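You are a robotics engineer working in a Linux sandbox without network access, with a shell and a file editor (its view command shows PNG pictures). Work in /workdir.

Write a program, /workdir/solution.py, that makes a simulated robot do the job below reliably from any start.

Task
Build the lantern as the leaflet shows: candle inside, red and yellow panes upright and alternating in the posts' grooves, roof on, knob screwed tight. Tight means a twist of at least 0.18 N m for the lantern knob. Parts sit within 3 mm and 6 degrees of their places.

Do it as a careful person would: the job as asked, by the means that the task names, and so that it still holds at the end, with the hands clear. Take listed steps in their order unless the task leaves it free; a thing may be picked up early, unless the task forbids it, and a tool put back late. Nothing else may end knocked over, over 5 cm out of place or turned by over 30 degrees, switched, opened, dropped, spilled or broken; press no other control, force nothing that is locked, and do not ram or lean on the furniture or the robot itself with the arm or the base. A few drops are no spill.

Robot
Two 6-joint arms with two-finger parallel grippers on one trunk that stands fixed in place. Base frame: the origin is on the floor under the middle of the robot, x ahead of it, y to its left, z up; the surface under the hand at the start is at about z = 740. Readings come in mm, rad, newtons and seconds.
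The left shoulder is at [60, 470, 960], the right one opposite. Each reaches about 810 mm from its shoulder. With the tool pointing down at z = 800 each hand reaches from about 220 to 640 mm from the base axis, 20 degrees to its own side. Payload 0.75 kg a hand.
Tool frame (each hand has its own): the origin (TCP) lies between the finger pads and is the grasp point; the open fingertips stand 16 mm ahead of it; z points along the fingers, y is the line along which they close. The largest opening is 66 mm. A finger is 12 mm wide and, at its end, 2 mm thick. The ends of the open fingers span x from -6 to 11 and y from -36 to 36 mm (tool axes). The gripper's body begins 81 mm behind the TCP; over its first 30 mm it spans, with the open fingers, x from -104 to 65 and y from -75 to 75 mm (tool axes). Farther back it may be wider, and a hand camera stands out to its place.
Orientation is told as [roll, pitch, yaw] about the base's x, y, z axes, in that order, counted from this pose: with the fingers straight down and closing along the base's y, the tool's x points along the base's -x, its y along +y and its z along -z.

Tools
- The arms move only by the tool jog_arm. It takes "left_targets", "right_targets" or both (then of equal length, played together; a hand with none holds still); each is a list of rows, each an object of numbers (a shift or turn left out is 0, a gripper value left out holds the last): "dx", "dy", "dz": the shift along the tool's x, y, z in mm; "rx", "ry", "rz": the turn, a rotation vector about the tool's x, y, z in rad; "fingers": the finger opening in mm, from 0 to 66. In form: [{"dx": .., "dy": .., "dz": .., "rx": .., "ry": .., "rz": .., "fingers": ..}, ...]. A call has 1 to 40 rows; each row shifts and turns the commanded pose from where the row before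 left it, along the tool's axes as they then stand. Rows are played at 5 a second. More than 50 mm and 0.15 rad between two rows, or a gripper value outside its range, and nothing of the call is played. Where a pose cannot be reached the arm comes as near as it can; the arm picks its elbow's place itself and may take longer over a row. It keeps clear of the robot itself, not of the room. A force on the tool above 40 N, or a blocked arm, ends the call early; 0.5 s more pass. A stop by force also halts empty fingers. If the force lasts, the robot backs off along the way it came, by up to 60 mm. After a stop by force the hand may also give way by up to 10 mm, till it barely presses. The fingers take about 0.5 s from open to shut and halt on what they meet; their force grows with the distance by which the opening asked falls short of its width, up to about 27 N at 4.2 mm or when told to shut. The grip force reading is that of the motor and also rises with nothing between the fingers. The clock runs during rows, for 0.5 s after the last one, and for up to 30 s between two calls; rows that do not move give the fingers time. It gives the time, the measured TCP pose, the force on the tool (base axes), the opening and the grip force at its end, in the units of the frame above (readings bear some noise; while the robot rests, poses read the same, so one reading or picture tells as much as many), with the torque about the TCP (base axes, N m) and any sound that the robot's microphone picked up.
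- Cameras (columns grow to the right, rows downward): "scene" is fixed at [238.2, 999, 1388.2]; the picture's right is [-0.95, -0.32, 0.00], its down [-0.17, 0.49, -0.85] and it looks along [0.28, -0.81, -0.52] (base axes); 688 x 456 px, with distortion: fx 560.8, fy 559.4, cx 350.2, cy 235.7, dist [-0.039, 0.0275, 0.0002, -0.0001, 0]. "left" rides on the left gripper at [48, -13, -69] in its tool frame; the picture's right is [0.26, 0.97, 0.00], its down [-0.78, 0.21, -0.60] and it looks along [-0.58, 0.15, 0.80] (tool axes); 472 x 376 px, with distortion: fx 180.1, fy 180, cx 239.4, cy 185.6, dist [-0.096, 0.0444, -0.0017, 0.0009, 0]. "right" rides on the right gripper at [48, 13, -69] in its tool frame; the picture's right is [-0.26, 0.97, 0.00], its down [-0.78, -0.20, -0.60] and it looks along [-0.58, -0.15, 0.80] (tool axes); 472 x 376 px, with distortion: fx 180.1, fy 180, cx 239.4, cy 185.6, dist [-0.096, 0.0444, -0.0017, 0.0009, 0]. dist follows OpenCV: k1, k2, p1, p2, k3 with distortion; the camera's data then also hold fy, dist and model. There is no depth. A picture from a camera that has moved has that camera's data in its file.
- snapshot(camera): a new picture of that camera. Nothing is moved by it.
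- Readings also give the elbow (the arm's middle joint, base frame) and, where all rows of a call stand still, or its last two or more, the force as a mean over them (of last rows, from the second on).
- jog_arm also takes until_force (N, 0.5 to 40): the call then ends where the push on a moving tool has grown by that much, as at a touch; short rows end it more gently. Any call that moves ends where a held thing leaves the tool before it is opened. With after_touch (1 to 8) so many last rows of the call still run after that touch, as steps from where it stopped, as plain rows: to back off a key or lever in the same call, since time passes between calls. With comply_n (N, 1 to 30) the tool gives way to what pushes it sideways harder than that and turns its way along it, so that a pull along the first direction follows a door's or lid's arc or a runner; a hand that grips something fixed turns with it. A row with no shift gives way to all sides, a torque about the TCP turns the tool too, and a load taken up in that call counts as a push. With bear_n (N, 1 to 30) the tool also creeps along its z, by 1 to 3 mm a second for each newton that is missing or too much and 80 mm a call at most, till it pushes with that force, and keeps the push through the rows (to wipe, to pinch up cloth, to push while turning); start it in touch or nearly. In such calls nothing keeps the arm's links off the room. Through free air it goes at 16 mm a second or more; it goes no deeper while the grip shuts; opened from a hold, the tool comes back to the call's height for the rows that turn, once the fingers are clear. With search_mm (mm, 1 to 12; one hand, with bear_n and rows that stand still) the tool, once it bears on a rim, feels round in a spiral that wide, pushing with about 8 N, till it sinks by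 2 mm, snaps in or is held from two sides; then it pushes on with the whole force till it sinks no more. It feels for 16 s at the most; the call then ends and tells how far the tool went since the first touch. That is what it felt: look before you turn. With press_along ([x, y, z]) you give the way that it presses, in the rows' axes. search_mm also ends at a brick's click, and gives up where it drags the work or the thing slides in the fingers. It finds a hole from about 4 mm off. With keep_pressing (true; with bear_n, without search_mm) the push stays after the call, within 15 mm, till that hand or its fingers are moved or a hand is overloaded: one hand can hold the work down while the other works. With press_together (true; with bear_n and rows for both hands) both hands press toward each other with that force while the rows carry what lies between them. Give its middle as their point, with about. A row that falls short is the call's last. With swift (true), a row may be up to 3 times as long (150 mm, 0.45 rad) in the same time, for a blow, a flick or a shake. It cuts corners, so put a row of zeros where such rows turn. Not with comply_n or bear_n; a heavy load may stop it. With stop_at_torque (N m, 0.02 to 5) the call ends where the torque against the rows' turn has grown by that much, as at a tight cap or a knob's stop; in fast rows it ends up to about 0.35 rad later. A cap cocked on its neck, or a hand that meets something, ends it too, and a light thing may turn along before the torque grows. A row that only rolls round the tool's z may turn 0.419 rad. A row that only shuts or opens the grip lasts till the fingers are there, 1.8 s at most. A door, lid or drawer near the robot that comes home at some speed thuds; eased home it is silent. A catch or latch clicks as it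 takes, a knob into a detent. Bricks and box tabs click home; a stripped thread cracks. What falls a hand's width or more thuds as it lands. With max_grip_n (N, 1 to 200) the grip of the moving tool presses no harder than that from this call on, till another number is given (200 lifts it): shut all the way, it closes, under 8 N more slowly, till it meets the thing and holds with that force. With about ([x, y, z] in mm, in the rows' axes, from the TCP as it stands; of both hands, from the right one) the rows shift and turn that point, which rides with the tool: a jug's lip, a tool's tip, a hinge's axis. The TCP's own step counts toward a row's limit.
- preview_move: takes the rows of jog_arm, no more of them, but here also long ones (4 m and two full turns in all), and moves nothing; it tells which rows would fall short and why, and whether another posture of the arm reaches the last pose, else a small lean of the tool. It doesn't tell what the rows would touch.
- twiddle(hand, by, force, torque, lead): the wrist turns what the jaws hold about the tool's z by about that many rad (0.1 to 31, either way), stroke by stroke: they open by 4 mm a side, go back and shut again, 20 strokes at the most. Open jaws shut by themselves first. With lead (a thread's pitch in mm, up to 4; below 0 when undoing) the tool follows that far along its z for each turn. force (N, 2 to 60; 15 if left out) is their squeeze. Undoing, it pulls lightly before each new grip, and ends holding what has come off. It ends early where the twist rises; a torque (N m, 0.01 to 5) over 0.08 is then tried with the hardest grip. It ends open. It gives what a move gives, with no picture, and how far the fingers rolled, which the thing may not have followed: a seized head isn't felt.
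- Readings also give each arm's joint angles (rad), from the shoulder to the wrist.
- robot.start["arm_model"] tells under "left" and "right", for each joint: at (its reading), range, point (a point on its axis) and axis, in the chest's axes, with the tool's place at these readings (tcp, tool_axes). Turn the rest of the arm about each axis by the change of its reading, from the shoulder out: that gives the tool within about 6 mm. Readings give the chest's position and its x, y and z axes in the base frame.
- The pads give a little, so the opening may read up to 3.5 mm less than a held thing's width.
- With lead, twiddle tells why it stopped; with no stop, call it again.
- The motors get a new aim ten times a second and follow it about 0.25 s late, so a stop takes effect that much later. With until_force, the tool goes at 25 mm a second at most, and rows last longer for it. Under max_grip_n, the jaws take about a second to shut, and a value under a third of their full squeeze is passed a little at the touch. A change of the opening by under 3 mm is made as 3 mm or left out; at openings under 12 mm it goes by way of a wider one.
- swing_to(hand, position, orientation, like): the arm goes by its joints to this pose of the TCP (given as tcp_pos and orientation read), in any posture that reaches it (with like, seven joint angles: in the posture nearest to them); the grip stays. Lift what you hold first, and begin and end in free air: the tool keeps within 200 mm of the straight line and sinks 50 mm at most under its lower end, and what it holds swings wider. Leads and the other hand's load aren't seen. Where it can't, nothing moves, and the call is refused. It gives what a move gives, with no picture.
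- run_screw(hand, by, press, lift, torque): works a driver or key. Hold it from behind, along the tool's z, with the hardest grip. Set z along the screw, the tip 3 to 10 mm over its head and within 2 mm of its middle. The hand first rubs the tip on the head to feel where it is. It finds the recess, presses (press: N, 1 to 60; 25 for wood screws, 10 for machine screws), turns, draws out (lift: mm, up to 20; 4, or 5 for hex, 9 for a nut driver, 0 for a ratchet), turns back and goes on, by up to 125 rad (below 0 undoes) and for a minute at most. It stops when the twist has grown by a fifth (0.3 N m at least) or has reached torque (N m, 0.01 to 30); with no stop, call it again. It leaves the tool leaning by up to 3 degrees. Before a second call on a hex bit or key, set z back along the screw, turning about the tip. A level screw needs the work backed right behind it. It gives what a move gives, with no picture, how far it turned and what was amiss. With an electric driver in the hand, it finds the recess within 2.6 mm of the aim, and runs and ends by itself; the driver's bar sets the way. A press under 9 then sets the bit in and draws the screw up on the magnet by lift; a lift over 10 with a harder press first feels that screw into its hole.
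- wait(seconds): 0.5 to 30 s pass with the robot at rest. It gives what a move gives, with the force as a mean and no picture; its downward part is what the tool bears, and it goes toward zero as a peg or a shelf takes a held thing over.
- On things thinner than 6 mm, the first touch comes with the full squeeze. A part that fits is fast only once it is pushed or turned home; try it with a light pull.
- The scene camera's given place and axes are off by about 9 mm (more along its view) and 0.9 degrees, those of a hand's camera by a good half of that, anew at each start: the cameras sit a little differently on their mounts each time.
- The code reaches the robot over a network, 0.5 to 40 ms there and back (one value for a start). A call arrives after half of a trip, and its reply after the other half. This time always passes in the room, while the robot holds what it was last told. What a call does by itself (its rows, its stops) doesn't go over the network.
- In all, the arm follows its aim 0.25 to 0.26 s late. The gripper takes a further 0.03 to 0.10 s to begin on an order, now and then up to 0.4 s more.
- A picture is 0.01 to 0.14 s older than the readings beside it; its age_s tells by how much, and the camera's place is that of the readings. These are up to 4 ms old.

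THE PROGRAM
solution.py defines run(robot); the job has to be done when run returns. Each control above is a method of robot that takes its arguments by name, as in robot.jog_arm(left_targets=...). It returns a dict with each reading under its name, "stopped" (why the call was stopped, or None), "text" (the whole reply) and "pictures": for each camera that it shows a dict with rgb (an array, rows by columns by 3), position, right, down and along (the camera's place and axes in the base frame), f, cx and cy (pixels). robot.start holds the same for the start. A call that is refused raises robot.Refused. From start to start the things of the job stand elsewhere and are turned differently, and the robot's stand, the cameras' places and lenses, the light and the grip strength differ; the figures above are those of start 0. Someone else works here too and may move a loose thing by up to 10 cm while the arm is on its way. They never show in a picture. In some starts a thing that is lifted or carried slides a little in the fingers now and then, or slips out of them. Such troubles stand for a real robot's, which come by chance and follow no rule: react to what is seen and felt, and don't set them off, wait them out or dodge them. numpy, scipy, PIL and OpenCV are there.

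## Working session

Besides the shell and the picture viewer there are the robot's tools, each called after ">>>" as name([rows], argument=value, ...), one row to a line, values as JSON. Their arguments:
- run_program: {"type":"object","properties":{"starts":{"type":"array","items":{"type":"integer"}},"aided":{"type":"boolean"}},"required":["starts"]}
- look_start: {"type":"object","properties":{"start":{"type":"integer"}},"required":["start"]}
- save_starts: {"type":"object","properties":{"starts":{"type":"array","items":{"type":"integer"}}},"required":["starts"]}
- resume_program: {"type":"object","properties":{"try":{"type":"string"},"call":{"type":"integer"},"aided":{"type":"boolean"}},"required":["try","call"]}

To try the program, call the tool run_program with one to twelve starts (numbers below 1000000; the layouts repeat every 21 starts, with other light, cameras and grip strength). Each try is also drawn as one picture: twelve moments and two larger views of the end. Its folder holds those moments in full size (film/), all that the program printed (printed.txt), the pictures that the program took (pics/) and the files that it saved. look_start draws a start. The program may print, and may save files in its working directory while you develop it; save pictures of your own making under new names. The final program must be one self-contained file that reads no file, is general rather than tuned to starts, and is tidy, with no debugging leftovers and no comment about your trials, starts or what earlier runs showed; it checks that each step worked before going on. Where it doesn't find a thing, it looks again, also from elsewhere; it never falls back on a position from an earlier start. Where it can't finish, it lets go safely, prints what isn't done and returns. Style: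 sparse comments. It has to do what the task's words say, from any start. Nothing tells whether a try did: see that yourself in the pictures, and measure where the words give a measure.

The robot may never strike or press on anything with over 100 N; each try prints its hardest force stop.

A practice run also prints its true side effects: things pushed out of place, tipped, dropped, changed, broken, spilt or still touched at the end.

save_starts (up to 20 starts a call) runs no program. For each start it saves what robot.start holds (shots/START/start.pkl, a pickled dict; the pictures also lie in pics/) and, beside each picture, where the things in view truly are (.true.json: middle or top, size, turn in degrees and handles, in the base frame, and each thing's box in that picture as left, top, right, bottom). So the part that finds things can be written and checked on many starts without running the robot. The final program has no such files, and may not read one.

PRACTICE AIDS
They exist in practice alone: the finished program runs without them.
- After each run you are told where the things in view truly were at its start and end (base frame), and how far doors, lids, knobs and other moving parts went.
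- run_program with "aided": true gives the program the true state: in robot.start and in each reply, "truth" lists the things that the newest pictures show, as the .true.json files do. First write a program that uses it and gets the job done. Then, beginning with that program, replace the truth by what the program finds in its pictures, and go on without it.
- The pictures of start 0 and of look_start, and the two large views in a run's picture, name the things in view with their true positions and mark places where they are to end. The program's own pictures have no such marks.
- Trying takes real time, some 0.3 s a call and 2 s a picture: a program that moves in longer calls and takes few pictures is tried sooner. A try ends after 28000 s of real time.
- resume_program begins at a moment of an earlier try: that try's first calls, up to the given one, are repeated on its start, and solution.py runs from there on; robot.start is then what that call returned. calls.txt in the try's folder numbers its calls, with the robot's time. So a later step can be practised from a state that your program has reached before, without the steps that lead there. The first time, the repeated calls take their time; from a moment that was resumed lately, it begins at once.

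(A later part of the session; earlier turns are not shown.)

```bash
cd /workdir && wc -l src/*.py dev/*.py solution.py && cat src/a_geom.py src/b_shapes.py
```

```text
   188 src/a_geom.py
    53 src/b_shapes.py
   315 src/c_vision.py
   235 src/d_arm.py
   129 src/e_space.py
   116 src/f_cell.py
   144 src/g_plans.py
   109 src/h_skills.py
   143 src/i_job.py
     8 dev/build.py
    25 dev/data.py
    77 dev/dbg.py
    24 dev/dr.py
    20 dev/err1.py
    39 dev/err2.py
     8 dev/err3.py
    18 dev/fing.py
    29 dev/fing2.py
    20 dev/fing3.py
    16 dev/fr1.py
     7 dev/fr2.py
    23 dev/fr3.py
    20 dev/g1.py
    34 dev/g2.py
    10 dev/g3.py
    17 dev/g4.py
    18 dev/g5.py
    15 dev/geo0.py
    31 dev/geo1.py
    40 dev/geo2.py
    18 dev/jr.py
    65 dev/kin.py
  1448 dev/lantern.py
    30 dev/lay.py
    39 dev/mock.py
    12 dev/mont.py
    15 dev/plot.py
    21 dev/t1.py
   134 dev/vis.py
    36 solution.py
  3749 total
"""Builds the festival lantern: candle, posts, panes, roof, knob. Lengths in mm, angles in rad."""
from functools import lru_cache
from heapq import heappop, heappush

import cv2
import numpy as np
from scipy.spatial import ConvexHull
from scipy.spatial.distance import cdist
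from scipy.spatial.transform import Rotation

TABLE_Z = 740.0
SIXTH = np.pi / 3
UP = np.array([0.0, 0.0, 1.0])
DOWN = np.diag([-1.0, 1.0, -1.0])


class Trouble(Exception):
    """A step did not work."""


# ---------------------------------------------------------------- geometry

def rx(a):
    c, s = np.cos(a), np.sin(a)
    return np.array([[1, 0, 0], [0, c, -s], [0, s, c]])


def ry(a):
    c, s = np.cos(a), np.sin(a)
    return np.array([[c, 0, s], [0, 1, 0], [-s, 0, c]])


def rz(a):
    c, s = np.cos(a), np.sin(a)
    return np.array([[c, -s, 0], [s, c, 0], [0, 0, 1]])


def mat(v):
    return cv2.Rodrigues(np.array(v, float))[0]


def rv(R):
    return Rotation.from_matrix(R).as_rotvec()


def tf(p=(0, 0, 0), R=None):
    T = np.eye(4)
    T[:3, 3] = p
    if R is not None:
        T[:3, :3] = R
    return T


def turn(R):
    return tf(R=R)


def lift(z):
    return tf((0, 0, z))


def inv(T):
    return tf(-T[:3, :3].T @ T[:3, 3], T[:3, :3].T)


def apply(T, X):
    return np.asarray(X) @ T[:3, :3].T + T[:3, 3]


def flat(x, y, yaw, z=TABLE_Z):
    return tf((x, y, z), rz(yaw))


def yaw_of(T):
    return np.arctan2(T[1, 0], T[0, 0])


def twist(A, B):
    """Shift and turn, in room axes, that take pose A to pose B."""
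    S = B[:3, :3] @ A[:3, :3].T
    return np.r_[B[:3, 3] - A[:3, 3], rv(S)]


def between(A, B, t):
    d = twist(A, B) * t
    return tf(A[:3, 3] + d[:3], mat(d[3:]) @ A[:3, :3])


def norm(v):
    return np.linalg.norm(v, axis=-1)


def unit(v):
    v = np.asarray(v, float)
    return v / np.maximum(norm(v), 1e-12)[..., None]


def leaning(p, heading, tilt, roll=0.0):
    """A tool pose. Without roll the fingers close level; a tilt above 0 puts the camera low."""
    return tf(p, rz(heading) @ rx(roll) @ ry(-tilt) @ DOWN)


def lean_of(T):
    heading, roll = np.arctan2(-T[0, 1], T[1, 1]), np.arcsin(np.clip(T[2, 1], -1, 1))
    z = T[:3, 2] @ rz(heading) @ rx(roll)
    return heading, np.arctan2(z[0], -z[2]), roll


def circle(n):
    return np.arange(n) * 2 * np.pi / n


def wrap(a, period=2 * np.pi):
    return (a + period / 2) % period - period / 2


def grid(*axes):
    return np.stack(np.meshgrid(*axes, indexing='ij'), -1).reshape(-1, len(axes))


def ring(r, n):
    return r * np.c_[np.cos(circle(n)), np.sin(circle(n))]


def rect(length, width, x=0.0, y=0.0):
    return np.array([[1, -1], [1, 1], [-1, 1], [-1, -1]]) * [length / 2, width / 2] + [x, y]


class Solid:
    """A convex prism or frustum. Its edges are looked for in pictures unless it is mute."""

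    def __init__(self, poly, z0, z1, colour, top=None, at=None, smooth=False, mute=False):
        n = len(poly)
        lo = np.c_[poly, np.broadcast_to(z0, n)].astype(float)
        hi = np.c_[poly if top is None else top, np.broadcast_to(z1, n)].astype(float)
        if at is not None:
            lo, hi = apply(at, lo), apply(at, hi)
        i = np.arange(n)
        j = np.roll(i, -1)
        sides = unit(np.cross(hi[j] - lo, hi - lo[j]))
        up, down = (unit(np.cross(v[n // 3] - v[0], v[2 * n // 3] - v[0])) for v in (hi, lo))
        self.normals = np.vstack([sides, up, -down])
        self.offsets = np.r_[(sides * lo).sum(1), up @ hi[0], -down @ lo[0]]
        light = np.full(n + 2, .85) if smooth else .75 + .25 * np.clip(self.normals[:, 2], 0, 1)
        self.colours = np.outer(light, colour)
        self.corners = np.vstack([lo, hi])
        k = 0 if mute else 3 * n
        self.a = np.vstack([hi, lo, lo[j]])[:k]
        self.b = np.vstack([hi[j], lo[j], hi[j]])[:k]
        self.n1 = self.normals[np.r_[i, i, i]][:k]
        self.n2 = self.normals[np.r_[[n] * n, [n + 1] * n, j]][:k]
        self.smooth = np.r_[[False] * 2 * n, [smooth] * n][:k]


class Shape:
    def __init__(self, *solids):
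        self.solids = solids
        for key in ('a', 'b', 'n1', 'n2', 'smooth', 'corners'):
            setattr(self, key, np.concatenate([getattr(s, key) for s in solids]))
        self.middle = (self.corners.min(0) + self.corners.max(0)) / 2
        self.radius = norm(self.corners - self.middle).max()
        along = [np.linspace(a, b, int(norm(b - a) / 9) + 2) for a, b in zip(self.a, self.b)]
        points = np.vstack([self.corners, *along])
        self.points = points[np.unique(np.round(points / 5), axis=0, return_index=True)[1]]


def cast(scene, eye, rays):
    """Where the rays eye + t * ray first hit one of the (shape, pose) pairs, and the colour there."""
    t = np.full(len(rays), 1e9)
    colour = np.ones((len(rays), 3))
    ways = unit(rays)
    for shape, T in scene:
        to_middle = apply(T, shape.middle) - eye
        near = np.flatnonzero(to_middle @ to_middle - (ways @ to_middle) ** 2 < shape.radius ** 2)
        if not len(near):
            continue
        origin = (eye - T[:3, 3]) @ T[:3, :3]
        local = (rays[near] @ T[:3, :3]).T
        for solid in shape.solids:
            slope = solid.normals @ local
            slope[np.abs(slope) < 1e-12] = 1e-12
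            u = (solid.offsets - solid.normals @ origin)[:, None] / slope
            entries = np.where(slope < 0, u, -1e9)
            enter, leave = entries.max(0), np.where(slope > 0, u, 1e9).min(0)
            hit = (enter < leave) & (leave > 0) & (enter < t[near])
            t[near[hit]] = enter[hit]
            colour[near[hit]] = solid.colours[entries[:, hit].argmax(0)]
    return t, colour
# ---------------------------------------------------------------- the parts

# Colours are relative to the white of the table; ANY stands for one that cannot be foreseen.
WOOD, GOLD, RED, PINE = (.5, .26, .22), (.82, .6, .15), (.8, .16, .1), (.9, .73, .5)
YELLOW, WAX, STEEL = (1.05, .85, .42), (1.1, 1.04, .93), (.7, .68, .65)
BLACK, GREY, ANY = (.05, .03, .03), (.2, .19, .18), (np.nan,) * 3

DECK, ROD_TOP, POST_RING = 29.0, 200.0, 72.0
TENON, POST_TOP = 14.0, 112.0
PANE_WIDTH, PANE_HEIGHT = 62.0, 108.0
CANDLE_HEIGHT, ROOF_HEIGHT = 70.0, 56.0


def lathe(colour, *profile, sides=16):
    return [Solid(ring(r0, sides), z0, z1, colour, top=ring(r1, sides), smooth=True)
            for (r0, z0), (r1, z1) in zip(profile, profile[1:])]


BASE = Shape(
    Solid(ring(100, 6), 0, 5.9, GOLD), Solid(ring(92.9, 6), 5.9, DECK, WOOD),
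    *lathe(STEEL, (3, DECK), (3, ROD_TOP), sides=12),
    *[Solid(rect(11.7, 7.6, POST_RING), DECK - 1, DECK + .02, BLACK, at=turn(rz(a))) for a in circle(6)])
ROOF = Shape(
    Solid(ring(104.7, 6), 9.2, 38, RED, top=ring(17, 6)), *lathe(GOLD, (17, 33), (17, ROOF_HEIGHT), sides=24),
    *[Solid(rect(14, 5, 105), 3, 16, GOLD, at=turn(rz(a)), mute=True) for a in circle(6)])
POST_RACK = Shape(Solid(rect(100.2, 170), 0, 22.3, PINE))
PANE_RACK = Shape(Solid(rect(270.2, 110), 0, 20.3, PINE))
POST = Shape(*[Solid(section, 0, POST_TOP, WOOD) for section in (
    [(9, -5.2), (9, 5.2), (0, 10.4), (0, -10.4)], [(0, 10.4), (-2.8, 8.8), (0, 4)], [(0, -4), (-2.8, -8.8), (0, -10.4)],
    [(-3.7, -2.5), (-3.7, 2.5), (-6.2, 6.8), (-9, 5.2), (-9, -5.2), (-6.2, -6.8)],
    [(0, -4.6), (0, 4.6), (-3.8, 2.5), (-3.8, -2.5)])],
    Solid(rect(11, 7), 2 - TENON, 0, WOOD), Solid(rect(7.5, 3.5), -TENON, 2 - TENON, WOOD, top=rect(11, 7)))
PANES = {name: Shape(Solid(rect(PANE_WIDTH, 3), 0, PANE_HEIGHT, colour))
         for name, colour in (('red', RED), ('yellow', YELLOW))}
CANDLE = Shape(
    *lathe(GOLD, (16.8, 0), (16.8, 15.2)), *lathe(WAX, (16.2, 15.2), (16.2, CANDLE_HEIGHT)),
    *lathe(GREY, (3.7, CANDLE_HEIGHT - 1), (3.7, CANDLE_HEIGHT + .02), sides=12))
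KNOB = Shape(*lathe(GOLD, (13.8, 0), (13.8, 18.2), (6.4, 25.5), (7.8, 32), (.6, 40.4)))
STAND = Shape(Solid(rect(400, 1400, -6), 0, 843, ANY),
              *[Solid(rect(260, 220, 45, y), 843, 895, ANY) for y in (470, -470)])


def finger_section(side, x0, x1, y0, y1):
    return rect(x1 - x0, y1 - y0, (x0 + x1) / 2, side * (y0 + y1) / 2)


FINGERTIPS = {side: Shape(
    Solid(finger_section(side, -12, 14.4, 3, 14.8), -14, 16, GREY, top=finger_section(side, -1.4, 8.5, .1, 1.6)),
    Solid(finger_section(side, -14, 16, 2, 17), -20, -13, ANY, mute=True)) for side in (1, -1)}
FINGERS = {side: Shape(
    Solid(finger_section(side, -26, 26, 5, 31), -48, 16, ANY, top=finger_section(side, -1.4, 8.5, 0, 1.6)),
    Solid(finger_section(side, -26, 31, 4, 29), -62, -44, ANY, top=finger_section(side, -26, 27, 4, 31)),
    Solid(finger_section(side, -26, 38, -2, 24), -85, -60, ANY)) for side in (1, -1)}
```

```bash
cd /workdir && cat src/c_vision.py src/d_arm.py
```

```text
# ---------------------------------------------------------------- pictures

TONE = np.array([[.3, .9, .5], [.4, -.9, .5], [.3, 0, -1]], np.float32)


class View:
    """One picture. T is the camera's pose, free marks the pixels that the fingers do not hide."""

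    def __init__(self, picture):
        self.rgb = np.asarray(picture['rgb'])[..., :3]
        self.height, self.width = self.rgb.shape[:2]
        self.f = np.array([picture['f'], picture.get('fy', picture['f'])], float)
        self.centre = np.array([picture['cx'], picture['cy']], float)
        self.dist = np.asarray(picture.get('dist', np.zeros(5)), float)
        u, _, v = np.linalg.svd(np.c_[picture['right'], picture['down'], picture['along']])
        self.told = tf(picture['position'], u @ v)
        self.T = self.told
        pixels = self.rgb.reshape(-1, 3)[::7].astype(float)
        bright = pixels.max(1)
        pale = pixels[(pixels.min(1) > .75 * bright) & (bright >= np.percentile(bright, 70))]
        white = np.median(pale, 0) if len(pale) > 50 else np.full(3, 200.0)
        self.img = (self.rgb / np.maximum(white, 120)).astype(np.float32)
        self.tone = self.img @ TONE
        self.free = np.ones((self.height, self.width), bool)

    def project(self, X):
        P = apply(inv(self.T), X)
        z = np.maximum(P[..., 2], 1.0)
        x, y = P[..., 0] / z, P[..., 1] / z
        r = np.minimum(x * x + y * y, 4)
        k1, k2, p1, p2, k3 = self.dist
        g = 1 + r * (k1 + r * (k2 + r * k3))
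        uv = np.stack([x * g + 2 * p1 * x * y + p2 * (r + 2 * x * x),
                       y * g + p1 * (r + 2 * y * y) + 2 * p2 * x * y], -1)
        return np.where(P[..., 2:] > 10, uv * self.f + self.centre, -1e4)

    def rays(self, uv):
        K = np.array([[self.f[0], 0, self.centre[0]], [0, self.f[1], self.centre[1]], [0, 0, 1]])
        xy = cv2.undistortPointsIter(np.asarray(uv, float).reshape(-1, 1, 2), K, self.dist, None, None, (3, 30, 1e-4))
        return np.c_[xy[:, 0], np.ones(len(xy))] @ self.T[:3, :3].T

    def sees(self, uv):
        u, v = uv[..., 0], uv[..., 1]
        inside = (u > 3) & (u < self.width - 4) & (v > 3) & (v < self.height - 4)
        return inside & self.free[np.clip(v + .5, 0, self.height - 1).astype(int),
                                  np.clip(u + .5, 0, self.width - 1).astype(int)]

    def hide(self, scene, margin=7):
        us, vs = np.arange(1, self.width, 3), np.arange(1, self.height, 3)
        hit = cast(scene, self.T[:3, 3], self.rays(grid(us, vs)))[0] < 1e8
        mask = cv2.resize(hit.reshape(len(us), -1).T.astype(np.uint8), (self.width, self.height))
        self.free = self.free & (cv2.dilate(mask, np.ones((margin, margin))) == 0)

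    def hide_balls(self, B):
        mask = np.zeros(self.free.shape, np.uint8)
        depth = apply(inv(self.T), B[:, :3])[:, 2]
        for uv, z, r in zip(self.project(B[:, :3]), depth, B[:, 3]):
            if z > r and np.abs(uv).max() < 1500:
                cv2.circle(mask, tuple(np.round(uv).astype(int).tolist()), int(1.15 * r / z * self.f[0] + 3), 1, -1)
        self.free = self.free & (mask == 0)

    def slopes(self, X):
        """Pixels per mm of shift along each room axis: points x 2 x 3."""
        return np.stack([self.project(X + d) - self.project(X - d) for d in np.eye(3) * .01], -1) * 50


def sample(image, uv):
    maps = uv.reshape(len(uv), -1, 2).astype(np.float32)
    parts = [cv2.remap(image, m[..., 0], m[..., 1], cv2.INTER_LINEAR, borderMode=cv2.BORDER_REPLICATE)
             for m in np.array_split(maps, len(maps) // 30000 + 1)]
    return np.concatenate(parts).reshape(uv.shape[:-1] + image.shape[2:])


class Outline:
    """The visible edge points of a shape, with the step in colour that is due across each."""

    def __init__(self, view, shape, T, others=(), gap=2.5):
        eye = view.T[:3, 3]
        origin = (eye - T[:3, 3]) @ T[:3, :3]
        front1, front2 = (((origin - shape.a) * n).sum(1) > 0 for n in (shape.n1, shape.n2))
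        edge = np.flatnonzero(np.where(shape.smooth, front1 ^ front2, front1 | front2))
        a, b = unit(shape.a[edge] - origin), unit(shape.b[edge] - origin)
        pixels = norm(a - b) * view.f[0]
        count = np.clip(np.round(pixels / gap), pixels > .8, 80).astype(int)
        t = (np.arange(count.sum()) - np.repeat(np.cumsum(count) - count, count) + .5) / np.repeat(count, count)
        edge = np.repeat(edge, count)
        near, far = norm(shape.a[edge] - origin), norm(shape.b[edge] - origin)
        t = t * near / (t * near + (1 - t) * far)
        X = shape.a[edge] + t[:, None] * (shape.b[edge] - shape.a[edge])
        keep = view.sees(view.project(apply(T, X)))
        edge, X, t = edge[keep], X[keep], t[keep]
        W = apply(T, X)
        uv, ray = view.project(W), W - eye
        along = unit(shape.b[edge] - shape.a[edge]) @ T[:3, :3].T
        side = unit(np.cross(ray, along)) * norm(ray)[:, None] / view.f[0]
        outward = (shape.n1[edge] + shape.n2[edge]) @ T[:3, :3].T * .03
        hit, colour = cast([(shape, T), *others], eye,
                           np.vstack([ray + outward] + [ray + k * side for k in (.7, -.7, 2, -2)]))
        colour = colour.reshape(5, len(ray), 3)
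        step = (colour[1] - colour[2]) @ TONE
        normal = unit(view.project(W + .1 * along) - uv)[:, ::-1] * [-1, 1]
        normal *= np.sign(((view.project(W + side) - uv) * normal).sum(1))[:, None]
        clean = np.nan_to_num(norm(colour[3] - colour[1]) + norm(colour[4] - colour[2]), nan=9) < .25
        keep = ((1 - hit[:len(ray)]) * norm(ray) < .3) & (np.nan_to_num(norm(step)) > .11)
        self.edge, self.t, self.X, self.uv, self.normal, self.step, self.clean = (
            v[keep] for v in (edge, t, X, uv, normal, step, clean))
        self.found, self.weight = self.uv, np.zeros(len(self.uv))

    def __len__(self):
        return len(self.uv)

    def agreement(self, view, uv, blur, pick=slice(None)):
        """How well the steps show at uv (trials x points x 2), from 0 to 1 for each trial."""
        image = cv2.GaussianBlur(view.tone, (0, 0), blur)
        normal, step = self.normal[pick] * blur, self.step[pick]
        seen = sample(image, uv + normal) - sample(image, uv - normal)
        along = (seen * unit(step)).sum(-1)
        return (np.clip(along / (.35 * norm(step)), 0, 1) * np.clip(along / (norm(seen) + 1e-6), 0, 1)
                * view.sees(uv)).mean(-1)

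    def match(self, view, reach, around=None):
        """Finds each point's step within reach pixels along its normal."""
        around = self.uv if around is None else around
        s = np.arange(-reach - 1.5, reach + 1.51, .5)
        tangent = self.normal[:, ::-1] * [1, -1]
        uv = (around[:, None, None] + s[None, :, None, None] * self.normal[:, None, None]
              + np.array([-1., 0, 1])[None, None, :, None] * tangent[:, None, None])
        profile = sample(view.tone, uv).mean(2)
        seen, s = profile[:, 3:] - profile[:, :-3], (s[3:] + s[:-3]) / 2
        along = np.einsum('nsc,nc->ns', seen, unit(self.step))
        strength = np.minimum(along, .5 * norm(self.step)[:, None]) * np.clip(along / (norm(seen) + 1e-6), 0, 1)
        peak = (along[:, 1:-1] >= along[:, :-2]) & (along[:, 1:-1] > along[:, 2:])
        score = np.where(peak, strength[:, 1:-1] * (1 - .5 * (s[1:-1] / (reach + .5)) ** 2), 0)
        i, j = np.arange(len(self)), score.argmax(1) + 1
        a, b, c = along[i, j - 1], along[i, j], along[i, j + 1]
        offset = s[j] + .25 * np.clip((a - c) / np.minimum(a - 2 * b + c, -1e-6), -1, 1)
        self.found = around + offset[:, None] * self.normal
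        self.weight = np.clip((score[i, j - 1] - .025) / .06, 0, 1) * np.where(self.clean, 1, .3) * view.sees(self.found)

    def misses(self, view, T):
        return ((view.project(apply(T, self.X)) - self.found) * self.normal).sum(1)

    def fit(self, view, T):
        good = (self.weight > 0) & (np.abs(self.misses(view, T)) < 1)
        return np.average(good, weights=np.minimum(norm(self.step), .5) * np.where(self.clean, 1, .4))


# ---------------------------------------------------------------- what is known

class Belief:
    """One Gaussian over the arms' errors and the poses of all things, in named blocks."""

    def __init__(self):
        self.x, self.P, self.blocks = np.zeros(0), np.zeros((0, 0)), {}

    def reset(self, name, sigma):
        if name not in self.blocks:
            self.blocks[name] = np.arange(len(sigma)) + len(self.x)
            self.x, self.P = np.pad(self.x, (0, len(sigma))), np.pad(self.P, (0, len(sigma)))
        i = self.blocks[name]
        self.x[i] = self.P[i, :] = self.P[:, i] = 0
        self.loosen(name, sigma)

    def loosen(self, name, sigma, basis=None):
        i = self.blocks[name]
        root = np.diag(sigma) if basis is None else basis * sigma
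        self.P[np.ix_(i, i)] += root @ root.T

    def __getitem__(self, name):
        return self.x[self.blocks[name]]

    def slopes(self, pose, names):
        """The twist of pose() per unit of each state."""
        J, start = np.zeros((6, len(self.x))), pose()
        for i in np.concatenate([self.blocks[n] for n in names]):
            if self.P[i, i] > 0:
                self.x[i] += 1e-5
                moved = pose()
                self.x[i] -= 1e-5
                S = moved[:3, :3] @ start[:3, :3].T
                J[:, i] = np.r_[moved[:3, 3] - start[:3, 3], S[2, 1], S[0, 2], S[1, 0]] * 1e5
        return J


class Body:
    """A thing whose pose is that of its holder (None for the room), a seat on it and a small unknown rest."""

    def __init__(self, belief, name, shape):
        self.belief, self.name, self.shape = belief, name, shape
        self.holder = self.seat = None
        self.fit, self.points = 0.0, 0

    def put(self, holder, seat, sigma=np.zeros(6)):
        self.holder, self.seat = holder, seat
        self.belief.reset(self.name, sigma)

    def loosen(self, sigma, frame):
        """Adds doubt along and about the axes of a frame in the room."""
        F = inv(self.pose()) @ frame
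        R = F[:3, :3]
        self.belief.loosen(self.name, sigma, np.block([[R, np.cross(F[:3, 3], R.T).T], [np.zeros((3, 3)), R]]))

    def middle(self):
        return apply(self.pose(), self.shape.middle)

    def root(self):
        """The body that bears this one and is itself in a hand or on the table."""
        return self.holder.root() if isinstance(self.holder, Body) else self

    def local(self):
        d = self.belief[self.name]
        return self.seat @ tf(d[:3], mat(d[3:]))

    def pose(self):
        return self.local() if self.holder is None else self.holder.pose() @ self.local()

    def names(self):
        return [self.name] + ([] if self.holder is None else self.holder.names())

    def seen(self, fit=.6, points=12):
        return self.fit >= fit and self.points >= points


def relative_slopes(belief, camera, body, camera_slopes):
    """Twist of the body against the camera, about the body's origin, per unit of each state."""
    J = belief.slopes(body.pose, body.names()) - camera_slopes
    J[:3] -= np.cross(camera_slopes[3:].T, body.pose()[:3, 3] - camera.pose()[:3, 3]).T
    return J


def twist_slopes(view, T, X):
    """Pixels per unit of twist of the pose T: points x 2 x 6."""
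    W = apply(T, X)
    A = view.slopes(W)
    return np.concatenate([A, np.cross((W - T[:3, 3])[:, None], A)], 2)


def search(view, outline, A, spread):
    """The likeliest pixel places of an outline whose pose has the covariance spread."""
    pick = slice(None, None, len(outline) // 120 + 1)
    values, vectors = np.linalg.eigh(spread)
    root = vectors * np.sqrt(np.maximum(values, 0))
    B = A[pick] @ root
    rng = np.random.default_rng(0)
    mean, cov = np.zeros(6), np.eye(6) * 1.4
    for count, blur in ((2500, 2.2), (700, 1.7), (400, 1.3), (300, 1.0)):
        trials = np.vstack([mean, rng.multivariate_normal(mean, cov, count)])
        score = outline.agreement(view, outline.uv[pick] + np.einsum('nck,hk->hnc', B, trials), blur, pick)
        order = np.argsort(.004 * (trials ** 2).sum(1) - score)
        mean = trials[order[0]]
        near = trials[order[:25]] - mean
        cov = np.linalg.inv(np.linalg.inv(near.T @ near / 25 + np.eye(6) * 1e-3)
                            + np.einsum('nck,ncl->kl', B, B) / len(B) / (1.5 * blur) ** 2)
    return outline.uv + A @ root @ mean


def absorb(belief, view, camera, bodies, backdrop):
    """Updates the belief with the edges of the bodies in one picture, leaving out those that do not fit."""
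    x0, bodies = belief.x.copy(), list(bodies)
    for body in bodies:
        body.fit, body.points = 0.0, 0
    while bodies:
        belief.x = x0.copy()
        H, outlines = fit_edges(belief, view, camera, bodies, backdrop)
        for body in bodies:
            outline = outlines.get(body)
            body.points = len(outline) if outline else 0
            body.fit = outline.fit(view, body.pose()) if outline else 0.0
        bad = [b for b in outlines if b.fit < .45]
        if not bad:
            P = np.linalg.solve(np.eye(len(H)) + belief.P @ H, belief.P)
            belief.P = (P + P.T) / 2
            view.outlines = outlines
            return
        worst = min(b.fit for b in bad)
        bodies = [b for b in outlines if b.fit >= min(.45, worst + .15)]
    belief.x = x0
    view.T, view.outlines = camera.pose(), {}


def fit_edges(belief, view, camera, bodies, backdrop):
    x0, n = belief.x.copy(), len(belief.x)
    H, outlines = np.zeros((n, n)), {}
    for stage in range(3):
        view.T = camera.pose()
        scene = {b: (b.shape, b.pose()) for b in [*backdrop, *bodies]}
        camera_slopes = belief.slopes(camera.pose, camera.names())
        outlines, slopes = {}, {}
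        for body in bodies:
            outline = Outline(view, *scene[body], [v for b, v in scene.items() if b is not body])
            if len(outline) < 8:
                continue
            J = relative_slopes(belief, camera, body, camera_slopes)
            around, reach = None, (3, 2.5, 1.5)[stage]
            if stage == 0:
                A, spread = twist_slopes(view, body.pose(), outline.X), J @ belief.P @ J.T
                if np.einsum('nck,kl,ncl->', A, spread, A) / len(A) > 1.5 ** 2:
                    around = search(view, outline, A, spread)
            outline.match(view, reach, around)
            outlines[body], slopes[body] = outline, J
        for step in range(3):
            H, g = np.zeros((n, n)), np.zeros(n)
            for body, outline in outlines.items():
                T = body.pose()
                A = np.einsum('nc,nck->nk', outline.normal, twist_slopes(view, T, outline.X))
                miss = outline.misses(view, T)
                # The points of one edge share much of their error.
                w = outline.weight / (.3 ** 2 + .2 ** 2 * np.bincount(outline.edge)[outline.edge])
                if stage or step:
                    w = w / (1 + (miss / (1.5, .8, .5)[stage]) ** 2)
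                H += slopes[body].T @ (A.T @ (w[:, None] * A)) @ slopes[body]
                g += slopes[body].T @ (A.T @ (w * miss))
            belief.x = x0 + np.linalg.solve(np.eye(n) + belief.P @ H, belief.P @ (H @ (belief.x - x0) - g))
            view.T = camera.pose()
    return H, outlines
# ---------------------------------------------------------------- the arms

UPPER_ARM, FOREARM, HAND = np.array([59.55, 0, 300.0]), 300.0, 199.7
FRICTION = np.array([3.3, 11, 7, 1.5, 1.5, 5]) * 1e-3
JITTER = np.array([1.2, 1.5, 1.8, 2.5, 2.5, 2.5]) * 1e-3
LOW = np.array([-3.0, -1.7, .3, -3.0, .1, -2.95])
HIGH = np.array([3.0, 1.17, 2.9, 3.0, 2.14, 2.95])
PINCH = np.array([3.5, 0, 10])


def within_limits(q):
    return ((q > LOW) & (q < HIGH)).all()


def balls(lo, hi, r):
    """Rows of x, y, z and radius that fill a box."""
    counts = np.ceil((np.subtract(hi, lo) - 2 * r) / (1.4 * r) - .01).astype(int) + 1
    X = grid(*[np.linspace(a + r, b - r, n) if n > 1 else [(a + b) / 2] for a, b, n in zip(lo, hi, counts)])
    return np.c_[X, np.full(len(X), r)]


def finger_balls(z):
    x0, x1, y0, y1 = (np.interp(z, (-85, -48, -14, 16), v) for v in (
        (-26, -26, -12, -1.4), (36, 26, 14.4, 8.5), (0, 5, 3, 0), (26, 31, 14.8, 2.4)))
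    r = (y1 - y0) / 2
    return [(x, y0 + r, z, r) for x in np.linspace(x0 + r, x1 - r, 3)]


FINGER_BALLS = np.vstack([finger_balls(z) for z in (14.5, 9, 2, -7, -18, -31, -46, -66)])
HAND_BALLS = np.vstack([
    balls((-31, -78, -103), (38, 78, -78), 12.5), balls((-36, -30, -205), (33, 30, -100), 30),
    balls((-109, -27, -138), (-50, 27, -78), 14), balls((34, -26, -90), (68, 26, -59), 12), (0, 0, -HAND, 48)])


def hand_balls(opening):
    finger = FINGER_BALLS + [0, opening / 2, 0, 0]
    return np.vstack([finger, finger * [1, -1, 1, 1], HAND_BALLS])


class Camera:
    """A camera on a hand or in the room, with the unknown error of its mount."""

    def __init__(self, belief, name, arm, told, sigma):
        self.belief, self.name, self.arm, self.mount = belief, name, arm, told
        belief.reset(name + ' camera', sigma)

    def pose(self):
        d = self.belief[self.name + ' camera']
        T = self.mount @ tf(d[:3], mat(d[3:]))
        return T if self.arm is None else self.arm.pose() @ T

    def names(self):
        return [self.name + ' camera'] + ([] if self.arm is None else self.arm.names())


class Arm:
    """One arm. Joint vectors are readings; poses are true ones, as far as the belief knows them."""

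    def __init__(self, robot, belief, name):
        self.robot, self.belief, self.name = robot, belief, name
        self.side = 1 if name == 'left' else -1
        self.signs = np.array([-self.side, 1, 1, -self.side, 1, -self.side])
        model, chest = robot.start['arm_model'][name], robot.start['chest position']
        self.shoulder = np.round(np.add(model['point'][1], chest))
        belief.reset(name + ' zeros', [.02, .012, .012, .06, .05, .06])
        belief.reset(name + ' stand', [9, 7, 4, .004, .004])
        self.command, self.adrift, self.lag, self.way = None, True, np.zeros((2, 6)), np.zeros(6)
        self.read(robot.start)
        told = View(robot.start['pictures'][name]).told
        self.camera = Camera(belief, name, self, inv(self.chain(self.q)) @ told, [4, 4, 8, .008, .008, .008])
        self.tips = {side: Body(belief, f'{name} finger {side}', FINGERTIPS[side]) for side in (1, -1)}

    def chain(self, q):
        upper = rz(q[0]) @ ry(q[1])
        fore = upper @ ry(q[2])
        R = fore @ rz(q[3]) @ ry(q[4]) @ rz(q[5])
        return tf(self.shoulder + upper @ UPPER_ARM + fore[:, 2] * FOREARM + R[:, 2] * HAND, R)

    def unchain(self, T):
        """The joint angles for a tool pose, or a stack of them, with the elbow up; NaN out of reach."""
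        x, y, z = (T[..., :3, 3] - T[..., :3, 2] * HAND - self.shoulder).T
        upper, crook = norm(UPPER_ARM), np.arctan2(UPPER_ARM[0], UPPER_ARM[2])
        cos = (x * x + y * y + z * z - upper ** 2 - FOREARM ** 2) / (2 * upper * FOREARM)
        bend, pan = np.arccos(np.where(cos > 1, np.nan, cos)), np.arctan2(y, x)
        slant = np.arctan2(np.hypot(x, y), z) + np.arctan2(upper * np.sin(bend), FOREARM + upper * np.cos(bend))
        X, Y, Z = T[..., 0, :3].T, T[..., 1, :3].T, T[..., 2, :3].T
        X, Y = X * np.cos(pan) + Y * np.sin(pan), Y * np.cos(pan) - X * np.sin(pan)
        X, Z = X * np.cos(slant) - Z * np.sin(slant), Z * np.cos(slant) + X * np.sin(slant)
        return np.array([pan, slant - bend - crook, bend + crook, np.arctan2(Y[2], X[2]),
                         np.arctan2(np.hypot(X[2], Y[2]), Z[2]), np.arctan2(Z[1], -Z[0])]).T

    def stand(self):
        d = self.belief[self.name + ' stand']
        return tf(self.shoulder + d[:3], rx(d[3]) @ ry(d[4])) @ tf(-self.shoulder)

    def pose_at(self, q):
        return self.stand() @ self.chain(q + self.belief[self.name + ' zeros'] + self.belief[self.name + ' jitter'])

    def pose(self):
        return self.pose_at(self.q)

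    def names(self):
        return [self.name + part for part in (' zeros', ' stand', ' jitter')]

    def solve(self, T):
        """The readings at which the tool truly has the pose T."""
        return self.unchain(inv(self.stand()) @ T) - self.belief[self.name + ' zeros'] - self.belief[self.name + ' jitter']

    def joints_for(self, T):
        q = self.solve(T)
        if not within_limits(q):
            raise Trouble(f'the {self.name} arm cannot reach a pose')
        return q

    def balls(self, q, T, opening, load=()):
        """The arm as balls in the room, with the points of a load given in the tool's frame."""
        B = np.vstack([hand_balls(opening), np.c_[np.reshape(load, (-1, 3)), np.zeros(len(load))]])
        elbow = self.shoulder + rz(q[0]) @ ry(q[1]) @ UPPER_ARM
        links = np.vstack([np.linspace(self.shoulder, elbow, 6), np.linspace(elbow, apply(T, (0, 0, -HAND)), 8)[1:-1]])
        return np.vstack([np.c_[apply(T, B[:, :3]), B[:, 3]], np.c_[links, np.full(len(links), 45)]])

    def read(self, reply):
        q = np.array(reply[self.name + '_joint angles'], float)[[0, 1, 3, 4, 5, 6]] * self.signs
        roll, pitch, yaw = reply[self.name + '_orientation']
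        other = self.unchain(tf(reply[self.name + '_tcp_pos'], rz(yaw) @ ry(pitch) @ rx(roll) @ DOWN))
        self.q = (q + other) / 2 if np.abs(other - q).max() < .008 else q
        self.opening = reply[self.name + '_grip_width']
        self.squeeze = reply[self.name + '_grip_force']
        self.reply = reply
        self.belief.reset(self.name + ' jitter', JITTER)

    def sag(self, q):
        """How far each joint's aim has to lead for the arm's own weight."""
        upper, fore = np.sin(q[1] + .2), np.sin(q[1] + q[2])
        forearm = rz(q[0]) @ ry(q[1] + q[2])
        load = np.cross(self.chain(q)[:3, 2], -UP)
        pitch, roll, wrist = load @ forearm[:, 1], load @ forearm[:, 2], load @ (forearm @ rz(q[3]))[:, 1]
        return -1e-3 * np.array([0, 14 * upper + 8 * fore + 3 * pitch, 13 * fore + 2 * pitch, 6 * roll, 6 * wrist, 0])

    def aim_for(self, q, way):
        lag = np.where(way > 0, self.lag[0], np.where(way < 0, self.lag[1], self.lag.mean(0)))
        return q + self.sag(q) + way * FRICTION + lag

    def take_over(self):
        """Gives the arm an aim that is known, close to where it stands."""
        self.command, self.adrift = self.q + self.sag(self.q), False
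        T = self.chain(self.command)
        like = np.insert(self.command * self.signs, 2, 0)
        self.read(self.robot.swing_to(
            hand=self.name, position=T[:3, 3].tolist(), like=like.tolist(),
            orientation=Rotation.from_matrix(T[:3, :3] @ DOWN).as_euler('xyz').tolist()))

    def send(self, aims, fingers=None, **options):
        """Plays a list of joint aims. Returns why it was stopped, if it was."""
        if self.command is None:
            self.take_over()
        rows, last = [], self.command
        for aim in aims:
            A, B = self.chain(last), self.chain(aim)
            d = twist(A, B)
            count = int(max(norm(d[:3]) / 46, norm(d[3:]) / .14)) + 1
            for k in range(count):
                step = inv(self.chain(last + (aim - last) * k / count)) @ self.chain(last + (aim - last) * (k + 1) / count)
                rows.append(dict(zip(('dx', 'dy', 'dz', 'rx', 'ry', 'rz'), np.r_[step[:3, 3], rv(step[:3, :3])].tolist())))
            last = aim
        if fingers is not None:
            rows[0]['fingers'] = float(fingers)
        self.command = last
        return self.play(rows, **options)

    def play(self, rows, **options):
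        for k in range(0, len(rows), 40):
            reply = self.robot.jog_arm(**{self.name + '_targets': rows[k:k + 40]}, **options)
            self.read(reply)
            if reply['stopped'] or 'out of reach' in reply['text']:
                self.command, self.adrift = self.aim_for(self.q, self.way), True
                return reply['stopped'] or 'out of reach'
        return None

    def roll(self, angle, step, **options):
        """Turns the hand about its own axis and nothing else."""
        count = int(abs(angle) / step) + 1
        self.command = self.command + [0, 0, 0, 0, 0, angle]
        self.way[5] = np.sign(angle)
        return self.play([{'rz': float(angle / count)}] * count, **options)

    def follow(self, path, fingers=None, learn=.3, **options):
        """Goes through a list of joint vectors, one a row, leading each joint by its friction."""
        aims, last, way = [], self.q, np.zeros(6)
        for k, q in enumerate(path):
            ahead = path[min(k + 1, len(path) - 1)] - last
            moving = np.abs(ahead) > 1.2e-3
            way = np.where(moving, np.sign(ahead), way)
            last = np.where(moving, q, last)
            aims.append(self.aim_for(q, way))
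        start, self.way = self.q, way
        stopped = self.send(aims, fingers, **options)
        if learn and not stopped:
            miss = np.clip(path[-1] - self.q, -.01, .01) * (np.abs(self.q - start) > 3e-3)
            self.lag += learn * miss * np.array([way > 0, way < 0])
        return stopped

    def move(self, poses, step=30, **options):
        """Goes straight from pose to pose, slowing down at the last."""
        line = [self.pose()]
        for T in poses:
            start, d = line[-1], twist(line[-1], T)
            count = int(max(norm(d[:3]) / step, norm(d[3:]) / .13)) + 1
            line += [between(start, T, (k + 1) / count) for k in range(count)]
        line[-1:] = [between(*line[-2:], share) for share in (.7, .92, 1)]
        path = self.joints_for(np.array(line[1:]))
        if np.abs(np.diff([self.q, *path], axis=0)).max() > .6:
            raise Trouble(f'the wrist of the {self.name} arm would flip')
        return self.follow(path, **options)

    def settle(self, T, point=(0, 0, 0), within=1.0, tries=5, height=2.0):
        """Nudges the tool until its point lies within so many mm, sideways, of where the pose T has it."""
        goal = self.joints_for(T)
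        for _ in range(tries):
            miss = apply(self.pose_at(goal), point) - apply(self.pose(), point)
            gap = goal - self.q
            if norm(miss[:2]) < within and abs(miss[2]) < height and np.abs(gap).max() < .012:
                return True
            way = np.sign(gap) * (np.abs(gap) > np.array([1, 2, 2.5, 1.5, 2, 5]) * 1e-3)
            aim = np.where(way == 0, self.command,
                           np.where(way == self.way, self.command + .8 * gap, self.aim_for(goal - .2 * gap, way)))
            self.way = np.where(way == 0, self.way, way)
            if self.send([aim]):
                break
        return False

    def grip(self, opening, force=200):
        if self.command is None:
            self.take_over()
        return self.send([self.command] * 3, opening, max_grip_n=force)
```

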